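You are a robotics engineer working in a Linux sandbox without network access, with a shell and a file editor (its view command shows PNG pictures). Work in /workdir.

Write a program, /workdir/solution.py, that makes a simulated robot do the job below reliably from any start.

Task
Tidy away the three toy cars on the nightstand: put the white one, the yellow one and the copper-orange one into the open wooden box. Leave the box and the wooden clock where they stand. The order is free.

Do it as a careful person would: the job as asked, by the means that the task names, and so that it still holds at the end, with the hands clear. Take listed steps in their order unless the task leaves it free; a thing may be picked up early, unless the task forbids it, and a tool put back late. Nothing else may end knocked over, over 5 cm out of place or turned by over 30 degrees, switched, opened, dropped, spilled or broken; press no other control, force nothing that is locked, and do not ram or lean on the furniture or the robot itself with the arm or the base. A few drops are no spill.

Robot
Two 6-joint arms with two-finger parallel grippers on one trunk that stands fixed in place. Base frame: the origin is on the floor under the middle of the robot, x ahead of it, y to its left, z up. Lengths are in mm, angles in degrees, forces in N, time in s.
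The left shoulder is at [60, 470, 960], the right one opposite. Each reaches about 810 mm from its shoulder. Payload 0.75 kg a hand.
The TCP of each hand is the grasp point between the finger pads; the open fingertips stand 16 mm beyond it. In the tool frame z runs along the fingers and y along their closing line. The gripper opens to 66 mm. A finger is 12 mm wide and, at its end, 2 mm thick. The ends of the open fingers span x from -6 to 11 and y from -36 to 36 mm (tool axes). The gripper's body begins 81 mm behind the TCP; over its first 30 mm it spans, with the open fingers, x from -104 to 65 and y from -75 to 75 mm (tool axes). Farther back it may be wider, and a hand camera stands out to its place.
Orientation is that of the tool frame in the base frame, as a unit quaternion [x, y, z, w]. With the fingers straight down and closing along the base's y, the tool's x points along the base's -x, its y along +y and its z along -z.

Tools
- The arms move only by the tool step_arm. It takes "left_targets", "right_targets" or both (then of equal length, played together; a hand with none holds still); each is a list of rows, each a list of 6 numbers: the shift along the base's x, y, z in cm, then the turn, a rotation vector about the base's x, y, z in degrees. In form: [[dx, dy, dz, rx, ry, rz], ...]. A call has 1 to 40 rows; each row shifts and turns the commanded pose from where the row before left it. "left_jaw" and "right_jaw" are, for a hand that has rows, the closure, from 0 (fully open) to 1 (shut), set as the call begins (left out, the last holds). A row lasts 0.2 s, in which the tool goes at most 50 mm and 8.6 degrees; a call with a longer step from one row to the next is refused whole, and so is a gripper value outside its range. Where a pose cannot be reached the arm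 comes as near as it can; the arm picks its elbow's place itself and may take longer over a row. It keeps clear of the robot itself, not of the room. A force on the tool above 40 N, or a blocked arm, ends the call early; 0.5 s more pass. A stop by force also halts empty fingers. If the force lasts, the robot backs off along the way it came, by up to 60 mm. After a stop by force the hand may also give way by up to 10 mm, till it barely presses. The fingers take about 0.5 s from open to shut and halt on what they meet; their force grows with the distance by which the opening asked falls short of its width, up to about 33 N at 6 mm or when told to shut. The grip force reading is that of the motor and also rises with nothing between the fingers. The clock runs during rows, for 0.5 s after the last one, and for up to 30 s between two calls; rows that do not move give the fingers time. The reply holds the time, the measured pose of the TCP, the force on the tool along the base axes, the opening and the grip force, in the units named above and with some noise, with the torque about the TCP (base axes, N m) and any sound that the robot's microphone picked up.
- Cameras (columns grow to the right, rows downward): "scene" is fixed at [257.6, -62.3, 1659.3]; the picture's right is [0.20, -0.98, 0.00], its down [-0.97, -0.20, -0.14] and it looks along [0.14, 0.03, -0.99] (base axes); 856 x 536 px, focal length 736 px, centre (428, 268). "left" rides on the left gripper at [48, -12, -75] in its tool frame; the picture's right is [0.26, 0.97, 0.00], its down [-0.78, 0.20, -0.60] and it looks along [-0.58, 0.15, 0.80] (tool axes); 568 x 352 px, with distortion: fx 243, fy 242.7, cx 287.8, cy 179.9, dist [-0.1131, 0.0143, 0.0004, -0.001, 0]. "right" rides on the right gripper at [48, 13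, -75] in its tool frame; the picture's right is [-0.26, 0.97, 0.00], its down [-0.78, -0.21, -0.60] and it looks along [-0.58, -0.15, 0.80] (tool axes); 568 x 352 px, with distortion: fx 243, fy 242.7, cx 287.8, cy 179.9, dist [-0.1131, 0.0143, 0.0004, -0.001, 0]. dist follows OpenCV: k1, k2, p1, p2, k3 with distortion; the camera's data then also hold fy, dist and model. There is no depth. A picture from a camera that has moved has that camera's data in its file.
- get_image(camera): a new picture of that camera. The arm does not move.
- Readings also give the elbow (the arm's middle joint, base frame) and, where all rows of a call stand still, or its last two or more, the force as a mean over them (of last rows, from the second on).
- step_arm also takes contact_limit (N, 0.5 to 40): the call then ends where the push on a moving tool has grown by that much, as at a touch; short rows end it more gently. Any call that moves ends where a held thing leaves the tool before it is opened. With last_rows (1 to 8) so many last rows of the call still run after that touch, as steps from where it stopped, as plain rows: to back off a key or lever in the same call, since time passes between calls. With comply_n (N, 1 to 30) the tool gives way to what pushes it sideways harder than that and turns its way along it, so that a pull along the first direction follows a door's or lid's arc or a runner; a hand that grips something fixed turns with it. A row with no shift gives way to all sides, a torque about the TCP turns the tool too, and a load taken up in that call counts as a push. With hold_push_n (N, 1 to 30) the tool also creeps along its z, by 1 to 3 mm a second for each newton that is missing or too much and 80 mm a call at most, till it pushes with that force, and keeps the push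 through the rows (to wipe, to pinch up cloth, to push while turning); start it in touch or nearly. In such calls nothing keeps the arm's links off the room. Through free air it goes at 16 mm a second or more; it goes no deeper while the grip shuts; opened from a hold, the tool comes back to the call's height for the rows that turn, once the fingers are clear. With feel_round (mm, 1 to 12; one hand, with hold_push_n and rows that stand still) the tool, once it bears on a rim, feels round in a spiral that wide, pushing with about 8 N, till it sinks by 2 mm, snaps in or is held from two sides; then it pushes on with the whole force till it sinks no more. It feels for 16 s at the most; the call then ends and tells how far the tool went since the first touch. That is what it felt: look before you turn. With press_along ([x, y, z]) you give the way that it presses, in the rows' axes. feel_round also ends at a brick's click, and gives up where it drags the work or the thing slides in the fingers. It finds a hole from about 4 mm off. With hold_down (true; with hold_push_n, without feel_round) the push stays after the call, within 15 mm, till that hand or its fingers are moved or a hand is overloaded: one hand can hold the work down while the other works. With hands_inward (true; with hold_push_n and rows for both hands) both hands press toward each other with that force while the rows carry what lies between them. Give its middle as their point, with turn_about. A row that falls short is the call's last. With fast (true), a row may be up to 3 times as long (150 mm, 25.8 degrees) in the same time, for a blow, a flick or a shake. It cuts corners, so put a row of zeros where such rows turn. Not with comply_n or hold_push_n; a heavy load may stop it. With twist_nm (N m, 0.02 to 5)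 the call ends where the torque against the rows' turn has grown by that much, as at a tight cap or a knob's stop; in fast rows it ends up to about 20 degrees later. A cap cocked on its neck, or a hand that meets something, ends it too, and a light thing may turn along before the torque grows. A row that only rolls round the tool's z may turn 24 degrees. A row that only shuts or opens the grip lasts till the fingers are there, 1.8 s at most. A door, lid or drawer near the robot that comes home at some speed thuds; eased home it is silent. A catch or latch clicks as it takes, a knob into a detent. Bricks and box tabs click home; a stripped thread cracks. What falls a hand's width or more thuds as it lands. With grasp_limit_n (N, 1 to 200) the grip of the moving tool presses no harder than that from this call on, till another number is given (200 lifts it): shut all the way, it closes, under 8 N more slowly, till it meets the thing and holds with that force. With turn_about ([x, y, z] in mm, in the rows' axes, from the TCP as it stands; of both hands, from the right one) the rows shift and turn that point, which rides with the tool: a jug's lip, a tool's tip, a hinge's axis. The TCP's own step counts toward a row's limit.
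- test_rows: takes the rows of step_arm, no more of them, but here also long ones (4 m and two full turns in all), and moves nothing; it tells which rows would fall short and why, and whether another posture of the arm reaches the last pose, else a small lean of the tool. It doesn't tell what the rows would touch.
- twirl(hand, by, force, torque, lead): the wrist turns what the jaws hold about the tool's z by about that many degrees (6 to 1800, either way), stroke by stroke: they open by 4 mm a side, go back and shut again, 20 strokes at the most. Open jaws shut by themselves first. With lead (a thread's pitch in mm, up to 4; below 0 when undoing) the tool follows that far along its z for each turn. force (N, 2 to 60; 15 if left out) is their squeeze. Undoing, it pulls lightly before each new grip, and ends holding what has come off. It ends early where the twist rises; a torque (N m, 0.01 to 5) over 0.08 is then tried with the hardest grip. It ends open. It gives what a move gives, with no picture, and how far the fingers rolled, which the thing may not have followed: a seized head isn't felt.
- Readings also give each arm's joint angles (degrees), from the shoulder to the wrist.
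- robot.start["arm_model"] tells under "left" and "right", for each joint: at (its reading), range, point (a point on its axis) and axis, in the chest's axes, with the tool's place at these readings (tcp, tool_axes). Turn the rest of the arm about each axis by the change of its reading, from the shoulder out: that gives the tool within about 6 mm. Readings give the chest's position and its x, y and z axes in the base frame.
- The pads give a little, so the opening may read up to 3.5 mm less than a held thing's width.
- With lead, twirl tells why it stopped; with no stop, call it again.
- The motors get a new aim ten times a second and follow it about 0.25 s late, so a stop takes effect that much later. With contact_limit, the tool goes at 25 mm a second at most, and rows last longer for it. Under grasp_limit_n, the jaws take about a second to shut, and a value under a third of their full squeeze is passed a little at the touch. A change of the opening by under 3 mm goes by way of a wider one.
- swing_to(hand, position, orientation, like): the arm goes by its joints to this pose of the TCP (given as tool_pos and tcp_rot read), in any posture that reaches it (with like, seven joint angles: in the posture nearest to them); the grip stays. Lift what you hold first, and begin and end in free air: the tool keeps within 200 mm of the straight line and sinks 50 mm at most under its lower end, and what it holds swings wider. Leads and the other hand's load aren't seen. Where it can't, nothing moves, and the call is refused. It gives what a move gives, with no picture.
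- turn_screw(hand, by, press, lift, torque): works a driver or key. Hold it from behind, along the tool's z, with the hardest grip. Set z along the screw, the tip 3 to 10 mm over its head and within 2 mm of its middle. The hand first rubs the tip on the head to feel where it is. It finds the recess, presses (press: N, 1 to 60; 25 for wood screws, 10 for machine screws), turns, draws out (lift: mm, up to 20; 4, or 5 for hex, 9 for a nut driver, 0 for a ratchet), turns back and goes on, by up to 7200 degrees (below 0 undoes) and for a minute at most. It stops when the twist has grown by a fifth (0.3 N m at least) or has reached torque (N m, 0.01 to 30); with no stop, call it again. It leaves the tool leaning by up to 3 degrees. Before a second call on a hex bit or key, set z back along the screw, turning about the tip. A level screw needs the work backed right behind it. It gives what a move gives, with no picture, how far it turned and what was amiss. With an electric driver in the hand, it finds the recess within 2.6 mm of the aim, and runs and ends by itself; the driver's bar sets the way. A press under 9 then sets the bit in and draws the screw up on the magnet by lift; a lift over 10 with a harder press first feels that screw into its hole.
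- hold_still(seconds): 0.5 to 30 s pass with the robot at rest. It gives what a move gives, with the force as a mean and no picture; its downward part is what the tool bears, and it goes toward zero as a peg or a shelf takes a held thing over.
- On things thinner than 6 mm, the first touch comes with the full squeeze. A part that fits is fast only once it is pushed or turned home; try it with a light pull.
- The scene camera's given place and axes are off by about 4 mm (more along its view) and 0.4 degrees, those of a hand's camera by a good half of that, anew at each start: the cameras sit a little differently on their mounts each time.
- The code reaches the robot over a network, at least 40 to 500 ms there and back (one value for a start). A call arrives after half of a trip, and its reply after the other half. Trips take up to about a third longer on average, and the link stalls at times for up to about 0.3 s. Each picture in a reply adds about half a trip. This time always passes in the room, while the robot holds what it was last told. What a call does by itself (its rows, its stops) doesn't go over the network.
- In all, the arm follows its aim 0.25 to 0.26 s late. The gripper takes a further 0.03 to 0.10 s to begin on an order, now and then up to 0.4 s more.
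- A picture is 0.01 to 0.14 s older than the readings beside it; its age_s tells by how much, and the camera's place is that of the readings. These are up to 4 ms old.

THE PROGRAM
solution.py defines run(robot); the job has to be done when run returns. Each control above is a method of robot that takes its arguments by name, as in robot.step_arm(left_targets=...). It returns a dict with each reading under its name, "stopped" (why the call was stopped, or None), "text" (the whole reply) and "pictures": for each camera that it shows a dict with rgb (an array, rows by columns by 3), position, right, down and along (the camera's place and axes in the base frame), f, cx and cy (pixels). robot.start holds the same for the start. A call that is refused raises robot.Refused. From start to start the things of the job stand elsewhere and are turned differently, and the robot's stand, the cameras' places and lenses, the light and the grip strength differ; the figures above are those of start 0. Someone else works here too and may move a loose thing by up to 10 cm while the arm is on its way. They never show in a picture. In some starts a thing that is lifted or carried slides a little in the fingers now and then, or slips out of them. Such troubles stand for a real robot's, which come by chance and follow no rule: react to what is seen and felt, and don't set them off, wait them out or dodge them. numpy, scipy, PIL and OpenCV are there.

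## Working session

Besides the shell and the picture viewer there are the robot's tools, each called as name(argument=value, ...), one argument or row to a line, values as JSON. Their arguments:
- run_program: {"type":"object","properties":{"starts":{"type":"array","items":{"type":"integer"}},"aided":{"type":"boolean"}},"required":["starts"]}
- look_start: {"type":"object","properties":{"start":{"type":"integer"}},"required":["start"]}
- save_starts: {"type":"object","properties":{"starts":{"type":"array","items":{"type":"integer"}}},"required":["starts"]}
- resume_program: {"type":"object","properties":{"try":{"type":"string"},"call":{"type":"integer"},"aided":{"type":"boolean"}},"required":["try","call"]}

Start 0 reads:
t: 0.0
left_tool_pos: [287.2, 38.7, 1046.6]
left_tcp_rot: [0.001, 1.0, 0.005, -0.003]
left_force: [1.8, -1.7, 1.0]
left_wrist_torque: [0.05, 0.0, -0.02]
left_finger_gap: 65.7
left_grip_force: 0.1
left_joint angles: [62.2, 28.2, 0.0, 52.2, 0.1, 100.3, 62.0]
left_elbow: [151.2, 298.1, 1196.3]
right_tool_pos: [248.4, -149.8, 1052.4]
right_tcp_rot: [-0.001, 1.0, -0.003, -0.002]
right_force: [-0.1, -0.6, 0.6]
right_wrist_torque: [-0.05, 0.01, 0.0]
right_finger_gap: 66.3
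right_grip_force: 0.0
right_joint angles: [59.5, 2.6, 0.0, 88.4, 0.0, 89.5, 59.4]
right_elbow: [96.1, -406.3, 1257.0]
chest position: [-0.0, 0.2, 959.9]
chest axes: [[1.0, -0.0002, 0.0], [0.0002, 1.0, 0.0], [0.0, 0.0, 1.0]]
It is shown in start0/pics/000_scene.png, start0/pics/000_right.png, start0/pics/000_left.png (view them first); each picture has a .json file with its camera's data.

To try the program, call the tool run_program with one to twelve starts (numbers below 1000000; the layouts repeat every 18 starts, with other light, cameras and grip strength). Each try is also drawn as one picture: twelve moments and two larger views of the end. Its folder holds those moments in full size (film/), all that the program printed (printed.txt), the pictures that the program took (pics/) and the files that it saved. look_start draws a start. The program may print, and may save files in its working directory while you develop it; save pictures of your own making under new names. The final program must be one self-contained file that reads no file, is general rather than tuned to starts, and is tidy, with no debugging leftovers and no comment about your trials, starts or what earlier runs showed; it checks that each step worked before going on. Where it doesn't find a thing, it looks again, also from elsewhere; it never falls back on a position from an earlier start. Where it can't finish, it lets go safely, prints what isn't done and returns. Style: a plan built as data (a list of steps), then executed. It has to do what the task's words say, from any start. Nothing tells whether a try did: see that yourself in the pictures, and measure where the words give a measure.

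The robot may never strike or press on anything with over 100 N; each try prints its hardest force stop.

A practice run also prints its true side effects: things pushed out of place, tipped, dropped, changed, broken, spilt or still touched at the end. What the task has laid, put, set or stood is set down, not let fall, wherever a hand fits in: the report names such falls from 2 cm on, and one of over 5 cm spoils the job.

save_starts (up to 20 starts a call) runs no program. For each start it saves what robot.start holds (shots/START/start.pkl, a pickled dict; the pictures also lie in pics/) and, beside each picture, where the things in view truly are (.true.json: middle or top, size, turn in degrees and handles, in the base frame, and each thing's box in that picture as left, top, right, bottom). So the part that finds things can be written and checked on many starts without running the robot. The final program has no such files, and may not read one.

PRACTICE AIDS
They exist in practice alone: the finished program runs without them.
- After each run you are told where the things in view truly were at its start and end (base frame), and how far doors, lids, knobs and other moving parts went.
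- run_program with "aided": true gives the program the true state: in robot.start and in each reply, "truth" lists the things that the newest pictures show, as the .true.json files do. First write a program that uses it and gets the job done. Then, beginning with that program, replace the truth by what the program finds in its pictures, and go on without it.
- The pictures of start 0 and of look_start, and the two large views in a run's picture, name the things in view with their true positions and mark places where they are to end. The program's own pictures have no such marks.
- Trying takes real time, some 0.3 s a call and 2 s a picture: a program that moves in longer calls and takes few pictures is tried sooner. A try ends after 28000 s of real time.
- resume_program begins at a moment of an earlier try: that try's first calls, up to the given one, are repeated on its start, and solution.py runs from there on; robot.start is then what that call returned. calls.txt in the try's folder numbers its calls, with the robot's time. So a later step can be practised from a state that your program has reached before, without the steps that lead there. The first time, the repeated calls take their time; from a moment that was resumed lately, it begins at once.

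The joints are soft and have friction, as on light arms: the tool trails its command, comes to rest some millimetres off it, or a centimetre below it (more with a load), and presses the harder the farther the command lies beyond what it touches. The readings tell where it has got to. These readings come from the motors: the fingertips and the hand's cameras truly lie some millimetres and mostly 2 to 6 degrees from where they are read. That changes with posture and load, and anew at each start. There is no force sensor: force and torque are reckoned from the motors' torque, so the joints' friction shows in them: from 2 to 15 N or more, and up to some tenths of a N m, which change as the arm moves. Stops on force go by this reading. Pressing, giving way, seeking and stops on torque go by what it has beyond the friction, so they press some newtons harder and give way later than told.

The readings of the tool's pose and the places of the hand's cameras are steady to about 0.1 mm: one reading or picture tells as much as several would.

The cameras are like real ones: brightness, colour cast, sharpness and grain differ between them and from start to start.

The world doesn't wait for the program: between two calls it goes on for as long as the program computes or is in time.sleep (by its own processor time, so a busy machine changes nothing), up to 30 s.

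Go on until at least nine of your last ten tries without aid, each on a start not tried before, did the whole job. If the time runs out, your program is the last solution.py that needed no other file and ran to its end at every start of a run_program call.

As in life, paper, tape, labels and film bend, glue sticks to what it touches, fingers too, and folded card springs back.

```bash
cd /workdir; ls -laR . | head -50; cat start0/pics/*.json
```

```text
.:
total 16
drwxr-xr-x  4 agent agent 4096 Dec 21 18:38 .
drwxr-xr-x 22 root  root  4096 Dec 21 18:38 ..
drwxr-xr-x  2 agent agent 4096 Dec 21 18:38 pics
drwxr-xr-x  3 agent agent 4096 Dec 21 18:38 start0

./pics:
total 8
drwxr-xr-x 2 agent agent 4096 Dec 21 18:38 .
drwxr-xr-x 4 agent agent 4096 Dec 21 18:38 ..

./start0:
total 12
drwxr-xr-x 3 agent agent 4096 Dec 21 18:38 .
drwxr-xr-x 4 agent agent 4096 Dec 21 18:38 ..
drwxr-xr-x 2 agent agent 4096 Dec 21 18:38 pics

./start0/pics:
total 1184
drwxr-xr-x 2 agent agent   4096 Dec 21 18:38 .
drwxr-xr-x 3 agent agent   4096 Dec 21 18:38 ..
-rw-r--r-- 1 agent agent    273 Jan  1  1970 000_left.json
-rw-r--r-- 1 agent agent 264857 Jan  1  1970 000_left.png
-rw-r--r-- 1 agent agent    276 Jan  1  1970 000_right.json
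-rw-r--r-- 1 agent agent 259481 Jan  1  1970 000_right.png
-rw-r--r-- 1 agent agent    196 Jan  1  1970 000_scene.json
-rw-r--r-- 1 agent agent 660535 Jan  1  1970 000_scene.png
{"position": [239.7, 24.6, 1122.1], "right": [-0.2552, 0.9668, 0.0105], "down": [0.7793, 0.1993, 0.5941], "along": [0.5723, 0.1599, -0.8043], "f": 243.0, "cx": 287.8, "cy": 179.9, "fy": 242.7, "dist": [-0.1131, 0.0143, 0.0004, -0.001, 0], "model": "radial", "age_s": 0.116}{"position": [201.1, -136.4, 1127.3], "right": [0.2532, 0.9673, -0.0073], "down": [0.7778, -0.1991, 0.596], "along": [0.5751, -0.1567, -0.8029], "f": 243.0, "cx": 287.8, "cy": 179.9, "fy": 242.7, "dist": [-0.1131, 0.0143, 0.0004, -0.001, 0], "model": "radial", "age_s": 0.109}{"position": [257.6, -62.3, 1659.3], "right": [0.2017, -0.9794, 0.0], "down": [-0.9697, -0.1998, -0.1403], "along": [0.1375, 0.0283, -0.9901], "f": 736.3, "cx": 428.0, "cy": 268.0, "age_s": 0.094}
```

View /workdir/start0/pics/000_scene.png

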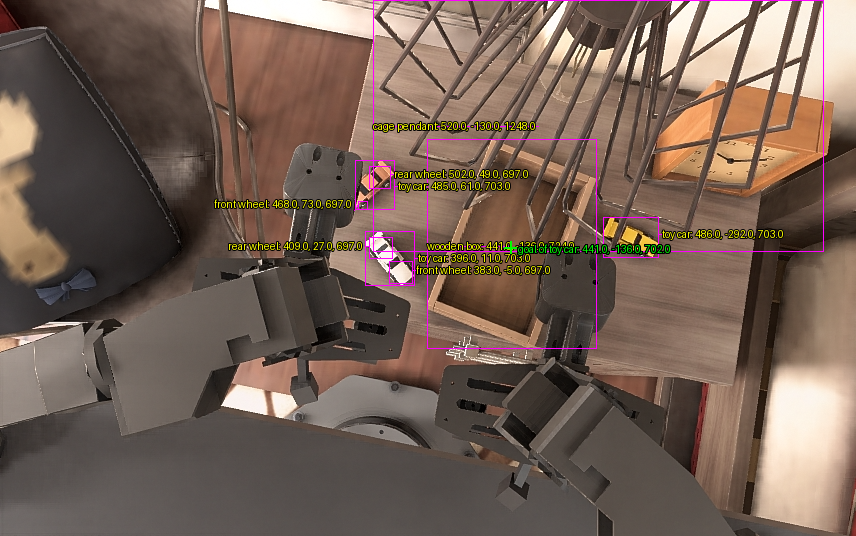

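View /workdir/start0/pics/000_right.png

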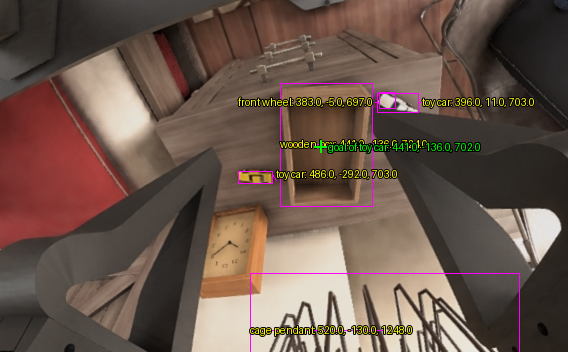

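View /workdir/start0/pics/000_left.png

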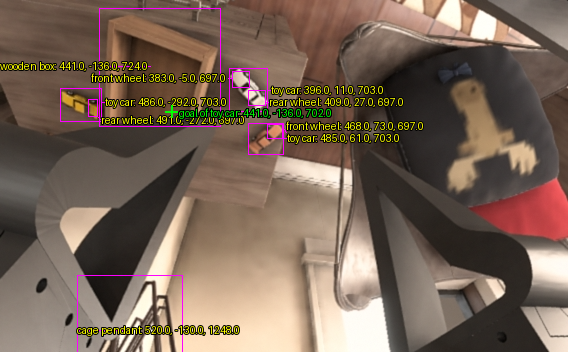

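save_starts(
  starts=[0,1,2,3,4,5,6,7,8,9,10,11,12,13,14,15,16,17],
)

```text
shots/0: start.pkl, pics/000_scene.true.json, pics/000_right.true.json, pics/000_left.true.json
shots/1: start.pkl, pics/000_scene.true.json, pics/000_right.true.json, pics/000_left.true.json
shots/2: start.pkl, pics/000_scene.true.json, pics/000_right.true.json, pics/000_left.true.json
shots/3: start.pkl, pics/000_scene.true.json, pics/000_right.true.json, pics/000_left.true.json
shots/4: start.pkl, pics/000_scene.true.json, pics/000_right.true.json, pics/000_left.true.json
shots/5: start.pkl, pics/000_scene.true.json, pics/000_right.true.json, pics/000_left.true.json
shots/6: start.pkl, pics/000_scene.true.json, pics/000_right.true.json, pics/000_left.true.json
shots/7: start.pkl, pics/000_scene.true.json, pics/000_right.true.json, pics/000_left.true.json
shots/8: start.pkl, pics/000_scene.true.json, pics/000_right.true.json, pics/000_left.true.json
shots/9: start.pkl, pics/000_scene.true.json, pics/000_right.true.json, pics/000_left.true.json
shots/10: start.pkl, pics/000_scene.true.json, pics/000_right.true.json, pics/000_left.true.json
shots/11: start.pkl, pics/000_scene.true.json, pics/000_right.true.json, pics/000_left.true.json
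shots/12: start.pkl, pics/000_scene.true.json, pics/000_right.true.json, pics/000_left.true.json
shots/13: start.pkl, pics/000_scene.true.json, pics/000_right.true.json, pics/000_left.true.json
shots/14: start.pkl, pics/000_scene.true.json, pics/000_right.true.json, pics/000_left.true.json
shots/15: start.pkl, pics/000_scene.true.json, pics/000_right.true.json, pics/000_left.true.json
shots/16: start.pkl, pics/000_scene.true.json, pics/000_right.true.json, pics/000_left.true.json
shots/17: start.pkl, pics/000_scene.true.json, pics/000_right.true.json, pics/000_left.true.json
```

```bash
cd /workdir; nproc; free -g; python3 -c "
import numpy, scipy, cv2, PIL, sys; print(sys.version, numpy.__version__, scipy.__version__, cv2.__version__, PIL.__version__)"; pip list 2>/dev/null
```

```text
2
               total        used        free      shared  buff/cache   available
Mem:               3           0           3           0           0           3
Swap:              0           0           0
3.13.15 (main, Aug  5 2026, 12:25:43) [GCC 15.3.0] 2.3.5 1.16.1 4.12.0 12.3.0
```

```bash
cd /workdir; ls shots/0 shots/0/pics; cat shots/0/pics/000_scene.true.json; echo; cat shots/0/pics/000_left.true.json; python3 -c "
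import pickle
d=pickle.load(open('shots/0/start.pkl','rb'))
for k,v in d.items():
    if k=='pictures':
        for c,p in v.items(): print(c,{a:(b if a!='rgb' else b.shape) for a,b in p.items()})
    else: print(k,':',v)
"
```

```text
shots/0:
pics
start.pkl

shots/0/pics:
000_left.json
000_left.png
000_left.true.json
000_right.json
000_right.png
000_right.true.json
000_scene.json
000_scene.png
000_scene.true.json
{"time_s": 0.0, "things": [{"name": "toy car", "centre": [396.0, 11.0, 703.0], "size": [72.0, 28.0, 16.0], "yaw": -129.0, "tilt": 0, "foot_top_z": [695.0, 711.0], "box": [365, 231, 414, 285]}, {"name": "wooden box", "centre": [441.0, -136.0, 724.0], "size": [140.0, 224.0, 66.0], "yaw": 80.0, "tilt": 0, "foot_top_z": [691.0, 757.0], "box": [427, 139, 596, 348]}, {"name": "toy car", "centre": [485.0, 61.0, 703.0], "size": [72.0, 28.0, 16.0], "yaw": 144.0, "tilt": 0, "foot_top_z": [695.0, 711.0], "box": [355, 160, 394, 209]}, {"name": "toy car", "centre": [486.0, -292.0, 703.0], "size": [72.0, 28.0, 16.0], "yaw": -104.0, "tilt": 0, "foot_top_z": [695.0, 711.0], "box": [603, 217, 658, 257]}, {"name": "cage pendant", "centre": [520.0, -130.0, 1248.0], "size": [311.0, 312.0, 483.0], "yaw": -90.0, "tilt": 0, "foot_top_z": [1007.0, 1490.0], "box": [373, 0, 823, 251]}, {"name": "front wheel", "centre": [383.0, -5.0, 697.0], "moves": "turns", "axis": [0.78, -0.63, 0.0], "pivot": [383.0, -5.0, 697.0], "now": 0.0, "shut_open": [0.0, 360.0], "box": [389, 261, 412, 283]}, {"name": "rear wheel", "centre": [409.0, 27.0, 697.0], "moves": "turns", "axis": [0.78, -0.63, 0.0], "pivot": [409.0, 27.0, 697.0], "now": 0.0, "shut_open": [0.0, 360.0], "box": [369, 237, 392, 258]}, {"name": "front wheel", "centre": [468.0, 73.0, 697.0], "moves": "turns", "axis": [-0.58, -0.81, 0.0], "pivot":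 [468.0, 73.0, 697.0], "now": -0.0, "shut_open": [0.0, 360.0], "box": [358, 201, 367, 209]}, {"name": "rear wheel", "centre": [502.0, 49.0, 697.0], "moves": "turns", "axis": [-0.58, -0.81, 0.0], "pivot": [502.0, 49.0, 697.0], "now": -0.0, "shut_open": [0.0, 360.0], "box": [369, 166, 390, 188]}, {"name": "rear wheel", "centre": [491.0, -272.0, 697.0], "moves": "turns", "axis": [0.97, -0.24, 0.0], "pivot": [491.0, -272.0, 697.0], "now": 0.0, "shut_open": [0.0, 360.0]}]}
{"time_s": 0.0, "things": [{"name": "toy car", "centre": [396.0, 11.0, 703.0], "size": [72.0, 28.0, 16.0], "yaw": -129.0, "tilt": 0, "foot_top_z": [695.0, 711.0], "box": [229, 68, 267, 111]}, {"name": "wooden box", "centre": [441.0, -136.0, 724.0], "size": [140.0, 224.0, 66.0], "yaw": 80.0, "tilt": 0, "foot_top_z": [691.0, 757.0], "box": [99, 8, 220, 126]}, {"name": "toy car", "centre": [485.0, 61.0, 703.0], "size": [72.0, 28.0, 16.0], "yaw": 144.0, "tilt": 0, "foot_top_z": [695.0, 711.0], "box": [248, 123, 283, 154]}, {"name": "toy car", "centre": [486.0, -292.0, 703.0], "size": [72.0, 28.0, 16.0], "yaw": -104.0, "tilt": 0, "foot_top_z": [695.0, 711.0], "box": [60, 88, 101, 121]}, {"name": "cage pendant", "centre": [520.0, -130.0, 1248.0], "size": [311.0, 312.0, 483.0], "yaw": -90.0, "tilt": 0, "foot_top_z": [1007.0, 1490.0], "box": [77, 275, 182, 385]}, {"name": "front wheel", "centre": [383.0, -5.0, 697.0], "moves": "turns", "axis": [0.78, -0.63, 0.0], "pivot": [383.0, -5.0, 697.0], "now": 0.0, "shut_open": [0.0, 360.0], "box": [232, 71, 249, 87]}, {"name": "rear wheel", "centre": [409.0, 27.0, 697.0], "moves": "turns", "axis": [0.78, -0.63, 0.0], "pivot": [409.0, 27.0, 697.0], "now": 0.0, "shut_open": [0.0, 360.0], "box": [248, 90, 265, 105]}, {"name": "front wheel", "centre": [468.0, 73.0, 697.0], "moves":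 "turns", "axis": [-0.58, -0.81, 0.0], "pivot": [468.0, 73.0, 697.0], "now": -0.0, "shut_open": [0.0, 360.0], "box": [267, 124, 282, 138]}, {"name": "rear wheel", "centre": [502.0, 49.0, 697.0], "moves": "turns", "axis": [-0.58, -0.81, 0.0], "pivot": [502.0, 49.0, 697.0], "now": -0.0, "shut_open": [0.0, 360.0]}, {"name": "rear wheel", "centre": [491.0, -272.0, 697.0], "moves": "turns", "axis": [0.97, -0.24, 0.0], "pivot": [491.0, -272.0, 697.0], "now": 0.0, "shut_open": [0.0, 360.0], "box": [88, 99, 97, 116]}]}stopped : None
text : t: 0.0
left_tool_pos: [287.2, 38.7, 1046.6]
left_tcp_rot: [0.001, 1.0, 0.005, -0.003]
left_force: [1.8, -1.7, 1.0]
left_wrist_torque: [0.05, 0.0, -0.02]
left_finger_gap: 65.7
left_grip_force: 0.1
left_joint angles: [62.2, 28.2, 0.0, 52.2, 0.1, 100.3, 62.0]
left_elbow: [151.2, 298.1, 1196.3]
right_tool_pos: [248.4, -149.8, 1052.4]
right_tcp_rot: [-0.001, 1.0, -0.003, -0.002]
right_force: [-0.1, -0.6, 0.6]
right_wrist_torque: [-0.05, 0.01, 0.0]
right_finger_gap: 66.3
right_grip_force: 0.0
right_joint angles: [59.5, 2.6, 0.0, 88.4, 0.0, 89.5, 59.4]
right_elbow: [96.1, -406.3, 1257.0]
chest position: [-0.0, 0.2, 959.9]
chest axes: [[1.0, -0.0002, 0.0], [0.0002, 1.0, 0.0], [0.0, 0.0, 1.0]]
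t : 0.0
left_tool_pos : [287.2, 38.7, 1046.6]
left_tcp_rot : [0.001, 1.0, 0.005, -0.003]
left_force : [1.8, -1.7, 1.0]
left_wrist_torque : [0.05, 0.0, -0.02]
left_finger_gap : 65.7
left_grip_force : 0.1
left_joint angles : [62.2, 28.2, 0.0, 52.2, 0.1, 100.3, 62.0]
left_elbow : [151.2, 298.1, 1196.3]
right_tool_pos : [248.4, -149.8, 1052.4]
right_tcp_rot : [-0.001, 1.0, -0.003, -0.002]
right_force : [-0.1, -0.6, 0.6]
right_wrist_torque : [-0.05, 0.01, 0.0]
right_finger_gap : 66.3
right_grip_force : 0.0
right_joint angles : [59.5, 2.6, 0.0, 88.4, 0.0, 89.5, 59.4]
right_elbow : [96.1, -406.3, 1257.0]
chest position : [-0.0, 0.2, 959.9]
chest axes : [[1.0, -0.0002, 0.0], [0.0002, 1.0, 0.0], [0.0, 0.0, 1.0]]
scene {'position': array([ 257.6,  -62.3, 1659.3]), 'right': array([ 0.2017, -0.9794,  0.    ]), 'down': array([-0.9697, -0.1998, -0.1403]), 'along': array([ 0.1375,  0.0283, -0.9901]), 'f': 736.3, 'cx': 428.0, 'cy': 268.0, 'age_s': 0.094, 'rgb': (536, 856, 3)}
right {'position': array([ 201.1, -136.4, 1127.3]), 'right': array([ 0.2532,  0.9673, -0.0073]), 'down': array([ 0.7778, -0.1991,  0.596 ]), 'along': array([ 0.5751, -0.1567, -0.8029]), 'f': 243.0, 'cx': 287.8, 'cy': 179.9, 'fy': 242.7, 'dist': array([-0.1131,  0.0143,  0.0004, -0.001 ,  0.    ]), 'model': 'radial', 'age_s': 0.109, 'rgb': (352, 568, 3)}
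left {'position': array([ 239.7,   24.6, 1122.1]), 'right': array([-0.2552,  0.9668,  0.0105]), 'down': array([0.7793, 0.1993, 0.5941]), 'along': array([ 0.5723,  0.1599, -0.8043]), 'f': 243.0, 'cx': 287.8, 'cy': 179.9, 'fy': 242.7, 'dist': array([-0.1131,  0.0143,  0.0004, -0.001 ,  0.    ]), 'model': 'radial', 'age_s': 0.116, 'rgb': (352, 568, 3)}
arm_model : {'left': {'at': [62.19, 28.18, 0.0, 52.2, 0.08, 100.33, 62.02], 'range': [[-175.0, 175.0], [-104.0, 70.0], [0.0, 0.0], [2.0, 178.0], [-175.0, 175.0], [-105.0, 126.0], [-175.0, 175.0]], 'point': [[60.0, 470.0, -48.0], [60.0, 470.0, 0.0], [60.0, 470.0, 0.0], [150.6, 298.3, 236.3], [242.6, 123.8, 269.7], [288.5, 36.6, 286.4], [287.8, 37.7, 181.7]], 'axis': [[0.0, 0.0, -1.0], [0.8845, 0.4665, 0.0], [0.0, 0.0, 0.0], [0.8845, 0.4665, 0.0], [-0.4599, 0.8721, -0.1671], [0.8846, 0.4663, -0.0014], [0.007, -0.0104, 0.9999]], 'slides': [False, False, False, False, False, False, False], 'tcp': [287.2, 38.7, 86.7], 'tool_axes': [[-1.0, 0.0024, 0.0063], [0.0024, 0.9999, 0.0103], [-0.0062, 0.0103, -0.9999]]}, 'right': {'at': [59.53, 2.57, 0.0, 88.35, 0.03, 89.5, 59.41], 'range': [[-175.0, 175.0], [-104.0, 70.0], [0.0, 0.0], [2.0, 178.0], [-175.0, 175.0], [-105.0, 126.0], [-175.0, 175.0]], 'point': [[60.0, -470.0, -48.1], [60.0, -470.0, 0.0], [60.0, -470.0, 0.0], [97.0, -407.1, 297.0], [198.4, -234.8, 293.8], [249.1, -148.6, 292.2], [248.7, -149.2, 187.4]], 'axis': [[0.0, 0.0, 1.0], [-0.8619, 0.5071, 0.0], [0.0, 0.0, 0.0], [-0.8619, 0.5071, 0.0], [0.5071, 0.8618, -0.0161], [-0.8619, 0.5071, 0.0005], [-0.0041, -0.0061, -1.0]], 'slides': [False, False, False, False, False, False, False], 'tcp': [248.4, -149.8, 92.4], 'tool_axes': [[-1.0, -0.0013, 0.0033], [-0.0013, 1.0, -0.0061], [-0.0033, -0.0061, -1.0]]}}
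```

```bash
cd /workdir; mkdir -p dev; cat > dev/summ.py <<'E'
import json,pickle,numpy as np,sys,glob,os
from PIL import Image
starts=[int(a) for a in sys.argv[1:]] or range(18)
for s in starts:
    d=pickle.load(open(f'shots/{s}/start.pkl','rb'))
    seen={}
    for c in ('scene','left','right'):
        for t in json.load(open(f'shots/{s}/pics/000_{c}.true.json'))['things']:
            if 'wheel' in t['name']: continue
            seen.setdefault((t['name'],tuple(t['centre'])),(t,[]))[1].append(c[0])
    print('---',s,'L',d['left_tool_pos'],'R',d['right_tool_pos'],'cam',d['pictures']['scene']['position'],d['pictures']['scene']['along'],d['pictures']['scene']['f'],'chest',d['chest position'])
    for k,(t,cs) in sorted(seen.items()):
        print('  ',t['name'],t['centre'],t.get('size'),t.get('yaw'),t.get('foot_top_z'),''.join(cs))
E
python3 dev/summ.py
python3 -c "
from PIL import Image
for k in range(3):
    im=Image.new('RGB',(856*2,536*3))
    for i in range(6):
        im.paste(Image.open(f'shots/{k*6+i}/pics/000_scene.png'),((i%2)*856,(i//2)*536))
    im.save(f'dev/m{k}.png')
"
```

```text
--- 0 L [287.2, 38.7, 1046.6] R [248.4, -149.8, 1052.4] cam [ 257.6  -62.3 1659.3] [ 0.1375  0.0283 -0.9901] 736.3 chest [-0.0, 0.2, 959.9]
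   cage pendant [520.0, -130.0, 1248.0] [311.0, 312.0, 483.0] -90.0 [1007.0, 1490.0] slr
   toy car [396.0, 11.0, 703.0] [72.0, 28.0, 16.0] -129.0 [695.0, 711.0] slr
   toy car [485.0, 61.0, 703.0] [72.0, 28.0, 16.0] 144.0 [695.0, 711.0] slr
   toy car [486.0, -292.0, 703.0] [72.0, 28.0, 16.0] -104.0 [695.0, 711.0] slr
   wooden box [441.0, -136.0, 724.0] [140.0, 224.0, 66.0] 80.0 [691.0, 757.0] slr
--- 1 L [352.7, 24.2, 967.0] R [214.7, -195.5, 1071.7] cam [ 227.8 -339.3 2048.7] [ 0.0324  0.1363 -0.9901] 736.3 chest [-0.1, 0.1, 960.0]
   cage pendant [470.0, -180.0, 1248.0] [311.0, 312.0, 483.0] -90.0 [1007.0, 1490.0] slr
   toy car [337.0, -470.0, 703.0] [72.0, 28.0, 16.0] 93.0 [695.0, 711.0] slr
   toy car [353.0, -10.0, 703.0] [72.0, 28.0, 16.0] -10.0 [695.0, 711.0] slr
   toy car [444.0, 5.0, 703.0] [72.0, 28.0, 16.0] -77.0 [695.0, 711.0] slr
   wooden box [370.0, -206.0, 724.0] [140.0, 224.0, 66.0] 20.0 [691.0, 757.0] slr
--- 2 L [287.3, 39.4, 1070.7] R [369.1, -386.7, 1020.0] cam [ 397.3  -70.  1708. ] [-0.1737 -0.0459 -0.9837] 736.3 chest [-0.1, -0.0, 959.9]
   cage pendant [470.0, -130.0, 1248.0] [311.0, 312.0, 483.0] -90.0 [1007.0, 1490.0] slr
   toy car [353.0, 71.0, 703.0] [72.0, 28.0, 16.0] -166.0 [695.0, 711.0] slr
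   toy car [356.0, -424.0, 703.0] [72.0, 28.0, 16.0] -27.0 [695.0, 711.0] slr
   toy car [411.0, 5.0, 703.0] [72.0, 28.0, 16.0] 24.0 [695.0, 711.0] slr
   wooden box [403.0, -182.0, 724.0] [140.0, 224.0, 66.0] -73.0 [691.0, 757.0] slr
   wooden clock [554.0, -372.0, 791.0] [130.0, 60.0, 200.0] -90.0 [691.0, 891.0] slr
--- 3 L [286.3, 49.1, 1067.9] R [402.7, -389.8, 987.2] cam [  69.4 -218.  1659.5] [ 0.3485  0.1212 -0.9294] 736.3 chest [0.0, 0.3, 959.9]
   cage pendant [470.0, -130.0, 1248.0] [311.0, 312.0, 483.0] -90.0 [1007.0, 1490.0] slr
   toy car [420.0, -7.0, 703.0] [72.0, 28.0, 16.0] 172.0 [695.0, 711.0] slr
   toy car [430.0, 48.0, 703.0] [72.0, 28.0, 16.0] 12.0 [695.0, 711.0] slr
   toy car [472.0, -368.0, 703.0] [72.0, 28.0, 16.0] 113.0 [695.0, 711.0] slr
   wooden box [388.0, -157.0, 724.0] [140.0, 224.0, 66.0] -102.0 [691.0, 757.0] slr
   wooden clock [570.0, -372.0, 791.0] [130.0, 60.0, 200.0] -90.0 [691.0, 891.0] slr
--- 4 L [286.2, 48.5, 1050.7] R [368.0, -353.9, 1030.5] cam [ 278.3 -172.1 1681.6] [ 0.0449  0.0796 -0.9958] 591.8 chest [-0.3, -0.0, 959.9]
   cage pendant [470.0, -130.0, 1248.0] [311.0, 312.0, 483.0] -90.0 [1007.0, 1490.0] slr
   toy car [314.0, -33.0, 703.0] [72.0, 28.0, 16.0] 154.0 [695.0, 711.0] slr
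   toy car [361.0, -384.0, 703.0] [72.0, 28.0, 16.0] -79.0 [695.0, 711.0] slr
   toy car [492.0, 70.0, 703.0] [72.0, 28.0, 16.0] -175.0 [695.0, 711.0] slr
   wooden box [497.0, -205.0, 724.0] [140.0, 224.0, 66.0] 81.0 [691.0, 757.0] slr
   wooden clock [616.0, -401.0, 791.0] [130.0, 60.0, 200.0] -90.0 [691.0, 891.0] slr
--- 5 L [346.6, 72.7, 1019.6] R [236.6, -167.7, 944.5] cam [  90.4  -86.  1687.8] [ 0.2146 -0.0379 -0.976 ] 682.0 chest [0.0, -0.1, 960.0]
   cage pendant [470.0, -130.0, 1248.0] [311.0, 312.0, 483.0] -90.0 [1007.0, 1490.0] slr
   toy car [300.0, 39.0, 703.0] [72.0, 28.0, 16.0] -136.0 [695.0, 711.0] slr
   toy car [437.0, -394.0, 703.0] [72.0, 28.0, 16.0] 36.0 [695.0, 711.0] slr
   toy car [466.0, 46.0, 703.0] [72.0, 28.0, 16.0] -56.0 [695.0, 711.0] slr
   wooden box [414.0, -141.0, 724.0] [140.0, 224.0, 66.0] 95.0 [691.0, 757.0] slr
   wooden clock [616.0, -327.0, 791.0] [130.0, 60.0, 200.0] -90.0 [691.0, 891.0] slr
--- 6 L [338.2, 105.9, 1034.5] R [242.2, -160.8, 997.1] cam [ 111.6 -136.9 1667.9] [ 0.3245  0.0608 -0.9439] 736.3 chest [0.0, -0.2, 960.0]
   cage pendant [520.0, -130.0, 1248.0] [311.0, 312.0, 483.0] -90.0 [1007.0, 1490.0] slr
   toy car [393.0, 9.0, 703.0] [72.0, 28.0, 16.0] 48.0 [695.0, 711.0] slr
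   toy car [516.0, 77.0, 703.0] [72.0, 28.0, 16.0] -18.0 [695.0, 711.0] slr
   toy car [574.0, -287.0, 703.0] [72.0, 28.0, 16.0] 99.0 [695.0, 711.0] slr
   wooden box [418.0, -136.0, 724.0] [140.0, 224.0, 66.0] 104.0 [691.0, 757.0] slr
--- 7 L [289.3, 24.6, 1071.3] R [454.2, -359.1, 1058.8] cam [ 598.7  -32.7 2009.6] [-0.2122 -0.0599 -0.9754] 736.3 chest [-0.1, 0.1, 960.0]
   cage pendant [470.0, -130.0, 1248.0] [311.0, 312.0, 483.0] -90.0 [1007.0, 1490.0] slr
   toy car [354.0, -84.0, 703.0] [72.0, 28.0, 16.0] 108.0 [695.0, 711.0] slr
   toy car [518.0, 57.0, 703.0] [72.0, 28.0, 16.0] -61.0 [695.0, 711.0] slr
   toy car [521.0, -307.0, 703.0] [72.0, 28.0, 16.0] -161.0 [695.0, 711.0] slr
   wooden box [514.0, -128.0, 724.0] [140.0, 224.0, 66.0] -16.0 [691.0, 757.0] slr
   wooden clock [616.0, -340.0, 791.0] [130.0, 60.0, 200.0] -90.0 [691.0, 891.0] slr
--- 8 L [350.6, 48.5, 964.5] R [383.0, -335.1, 971.3] cam [ 116.9 -399.3 1670.3] [ 0.2664  0.3495 -0.8983] 689.2 chest [0.2, 0.2, 960.0]
   cage pendant [470.0, -130.0, 1248.0] [311.0, 312.0, 483.0] -90.0 [1007.0, 1490.0] slr
   toy car [319.0, 64.0, 703.0] [72.0, 28.0, 16.0] 165.0 [695.0, 711.0] slr
   toy car [478.0, -415.0, 703.0] [72.0, 28.0, 16.0] -37.0 [695.0, 711.0] slr
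   toy car [561.0, 46.0, 703.0] [72.0, 28.0, 16.0] -166.0 [695.0, 711.0] slr
   wooden box [432.0, -162.0, 724.0] [140.0, 224.0, 66.0] 116.0 [691.0, 757.0] slr
   wooden clock [616.0, -323.0, 791.0] [130.0, 60.0, 200.0] -90.0 [691.0, 891.0] slr
--- 9 L [183.0, 226.1, 1008.9] R [284.6, 53.6, 942.7] cam [ 339.9  271.7 1681.7] [ 0.0335 -0.1201 -0.9922] 692.0 chest [-0.1, 0.2, 960.0]
   cage pendant [459.0, 276.0, 1248.0] [311.0, 312.0, 483.0] -45.0 [1007.0, 1490.0] slr
   toy car [254.0, 357.0, 703.0] [72.0, 28.0, 16.0] -141.0 [695.0, 711.0] slr
   toy car [412.0, 409.0, 703.0] [72.0, 28.0, 16.0] -148.0 [695.0, 711.0] slr
   toy car [588.0, 70.0, 703.0] [72.0, 28.0, 16.0] -152.0 [695.0, 711.0] slr
   wooden box [439.0, 202.0, 724.0] [140.0, 224.0, 66.0] 101.0 [691.0, 757.0] slr
--- 10 L [348.3, 62.0, 970.2] R [470.3, -336.5, 972.7] cam [ 232.   -89.6 1687.4] [ 0.0979  0.0366 -0.9945] 668.5 chest [-0.0, 0.0, 960.0]
   cage pendant [470.0, -130.0, 1248.0] [311.0, 312.0, 483.0] -90.0 [1007.0, 1490.0] slr
   toy car [329.0, 24.0, 703.0] [72.0, 28.0, 16.0] -108.0 [695.0, 711.0] slr
   toy car [457.0, 41.0, 703.0] [72.0, 28.0, 16.0] -38.0 [695.0, 711.0] slr
   toy car [479.0, -284.0, 703.0] [72.0, 28.0, 16.0] 36.0 [695.0, 711.0] slr
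   wooden box [344.0, -190.0, 724.0] [140.0, 224.0, 66.0] 0.0 [691.0, 757.0] slr
   wooden clock [570.0, -372.0, 791.0] [130.0, 60.0, 200.0] -90.0 [691.0, 891.0] slr
--- 11 L [290.4, 10.0, 1071.6] R [384.8, -352.4, 1032.7] cam [ 226.4 -141.3 1711.6] [ 0.1019  0.0182 -0.9946] 736.3 chest [0.1, 0.2, 959.9]
   cage pendant [471.0, -132.0, 1248.0] [311.0, 312.0, 483.0] -89.0 [1006.0, 1490.0] slr
   toy car [304.0, 5.0, 703.0] [72.0, 28.0, 16.0] -98.0 [695.0, 711.0] slr
   toy car [464.0, 31.0, 703.0] [72.0, 28.0, 16.0] -124.0 [695.0, 711.0] slr
   toy car [472.0, -346.0, 703.0] [72.0, 28.0, 16.0] 12.0 [695.0, 711.0] slr
   wooden box [402.0, -223.0, 724.0] [140.0, 224.0, 66.0] 81.0 [691.0, 757.0] slr
   wooden clock [566.0, -372.0, 791.0] [130.0, 60.0, 200.0] -90.0 [691.0, 891.0] slr
--- 12 L [341.0, 96.2, 987.9] R [499.2, -469.4, 909.3] cam [ 240.1 -172.9 1707.4] [ 0.1318  0.0228 -0.991 ] 736.3 chest [-0.1, -0.1, 960.0]
   cage pendant [470.0, -130.0, 1248.0] [311.0, 312.0, 483.0] -90.0 [1007.0, 1490.0] slr
   toy car [390.0, 80.0, 703.0] [72.0, 28.0, 16.0] -15.0 [695.0, 711.0] slr
   toy car [464.0, -313.0, 703.0] [72.0, 28.0, 16.0] 149.0 [695.0, 711.0] slr
   toy car [492.0, 51.0, 703.0] [72.0, 28.0, 16.0] -154.0 [695.0, 711.0] slr
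   wooden box [455.0, -85.0, 724.0] [140.0, 224.0, 66.0] 76.0 [691.0, 757.0] slr
   wooden clock [616.0, -324.0, 791.0] [130.0, 60.0, 200.0] -90.0 [691.0, 891.0] slr
--- 13 L [406.6, 98.3, 961.6] R [494.8, -338.1, 973.2] cam [ 155.6 -188.6 1705.2] [ 0.2168  0.1008 -0.971 ] 736.3 chest [0.0, -0.1, 959.9]
   cage pendant [470.0, -130.0, 1248.0] [311.0, 312.0, 483.0] -90.0 [1007.0, 1490.0] slr
   toy car [327.0, 43.0, 703.0] [72.0, 28.0, 16.0] 123.0 [695.0, 711.0] slr
   toy car [432.0, 40.0, 703.0] [72.0, 28.0, 16.0] -51.0 [695.0, 711.0] slr
   toy car [479.0, -428.0, 703.0] [72.0, 28.0, 16.0] -105.0 [695.0, 711.0] slr
   wooden box [460.0, -86.0, 724.0] [140.0, 224.0, 66.0] -94.0 [691.0, 757.0] slr
   wooden clock [616.0, -335.0, 791.0] [130.0, 60.0, 200.0] -90.0 [691.0, 891.0] slr
--- 14 L [289.1, -10.9, 940.7] R [305.8, -369.0, 1066.4] cam [ 363.9 -392.3 1693.7] [-0.0509  0.1713 -0.9839] 726.3 chest [0.2, 0.1, 960.1]
   cage pendant [470.0, -130.0, 1248.0] [311.0, 312.0, 483.0] -90.0 [1007.0, 1490.0] slr
   toy car [482.0, -426.0, 703.0] [72.0, 28.0, 16.0] 10.0 [695.0, 711.0] slr
   toy car [486.0, -4.0, 703.0] [72.0, 28.0, 16.0] 90.0 [695.0, 711.0] slr
   toy car [514.0, -141.0, 703.0] [72.0, 28.0, 16.0] -36.0 [695.0, 711.0] slr
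   wooden box [333.0, -225.0, 724.0] [140.0, 224.0, 66.0] -171.0 [691.0, 757.0] slr
   wooden clock [616.0, -405.0, 791.0] [130.0, 60.0, 200.0] -90.0 [691.0, 891.0] slr
--- 15 L [282.8, 64.5, 1061.7] R [498.8, -469.6, 909.5] cam [ 239.5 -178.6 1704.9] [ 0.1581  0.0203 -0.9872] 736.3 chest [-0.2, 0.0, 959.9]
   cage pendant [470.0, -130.0, 1248.0] [311.0, 312.0, 483.0] -90.0 [1007.0, 1490.0] slr
   toy car [378.0, 67.0, 703.0] [72.0, 28.0, 16.0] 30.0 [695.0, 711.0] slr
   toy car [522.0, -266.0, 703.0] [72.0, 28.0, 16.0] -172.0 [695.0, 711.0] slr
   toy car [541.0, 58.0, 703.0] [72.0, 28.0, 16.0] -8.0 [695.0, 711.0] slr
   wooden box [425.0, -86.0, 724.0] [140.0, 224.0, 66.0] 112.0 [691.0, 757.0] slr
   wooden clock [616.0, -312.0, 791.0] [130.0, 60.0, 200.0] -90.0 [691.0, 891.0] slr
--- 16 L [345.2, 79.0, 989.2] R [443.9, -322.1, 943.1] cam [  77.9  -95.4 1657.5] [ 0.3216  0.0226 -0.9466] 736.3 chest [0.0, -0.2, 959.8]
   cage pendant [470.0, -130.0, 1248.0] [311.0, 312.0, 483.0] -90.0 [1007.0, 1490.0] slr
   top nightstand drawer [417.0, -179.0, 523.0] None None None slr
   toy car [361.0, 68.0, 703.0] [72.0, 28.0, 16.0] -122.0 [695.0, 711.0] slr
   toy car [455.0, -346.0, 703.0] [72.0, 28.0, 16.0] -41.0 [695.0, 711.0] slr
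   toy car [498.0, 45.0, 703.0] [72.0, 28.0, 16.0] 6.0 [695.0, 711.0] slr
   wooden box [424.0, -164.0, 724.0] [140.0, 224.0, 66.0] 5.0 [691.0, 757.0] slr
   wooden clock [575.0, -372.0, 791.0] [130.0, 60.0, 200.0] -90.0 [691.0, 891.0] slr
--- 17 L [289.3, 26.5, 1071.4] R [435.4, -336.8, 967.4] cam [ 177.2 -209.2 1672.5] [ 0.162   0.1685 -0.9723] 736.3 chest [-0.1, -0.0, 960.0]
   cage pendant [470.0, -130.0, 1248.0] [311.0, 312.0, 483.0] -90.0 [1007.0, 1490.0] slr
   toy car [339.0, 64.0, 703.0] [72.0, 28.0, 16.0] 25.0 [695.0, 711.0] slr
   toy car [430.0, 44.0, 703.0] [72.0, 28.0, 16.0] 63.0 [695.0, 711.0] slr
   toy car [445.0, -299.0, 703.0] [72.0, 28.0, 16.0] 47.0 [695.0, 711.0] slr
   wooden box [374.0, -148.0, 724.0] [140.0, 224.0, 66.0] -76.0 [691.0, 757.0] slr
   wooden clock [561.0, -372.0, 791.0] [130.0, 60.0, 200.0] -90.0 [691.0, 891.0] slr
```

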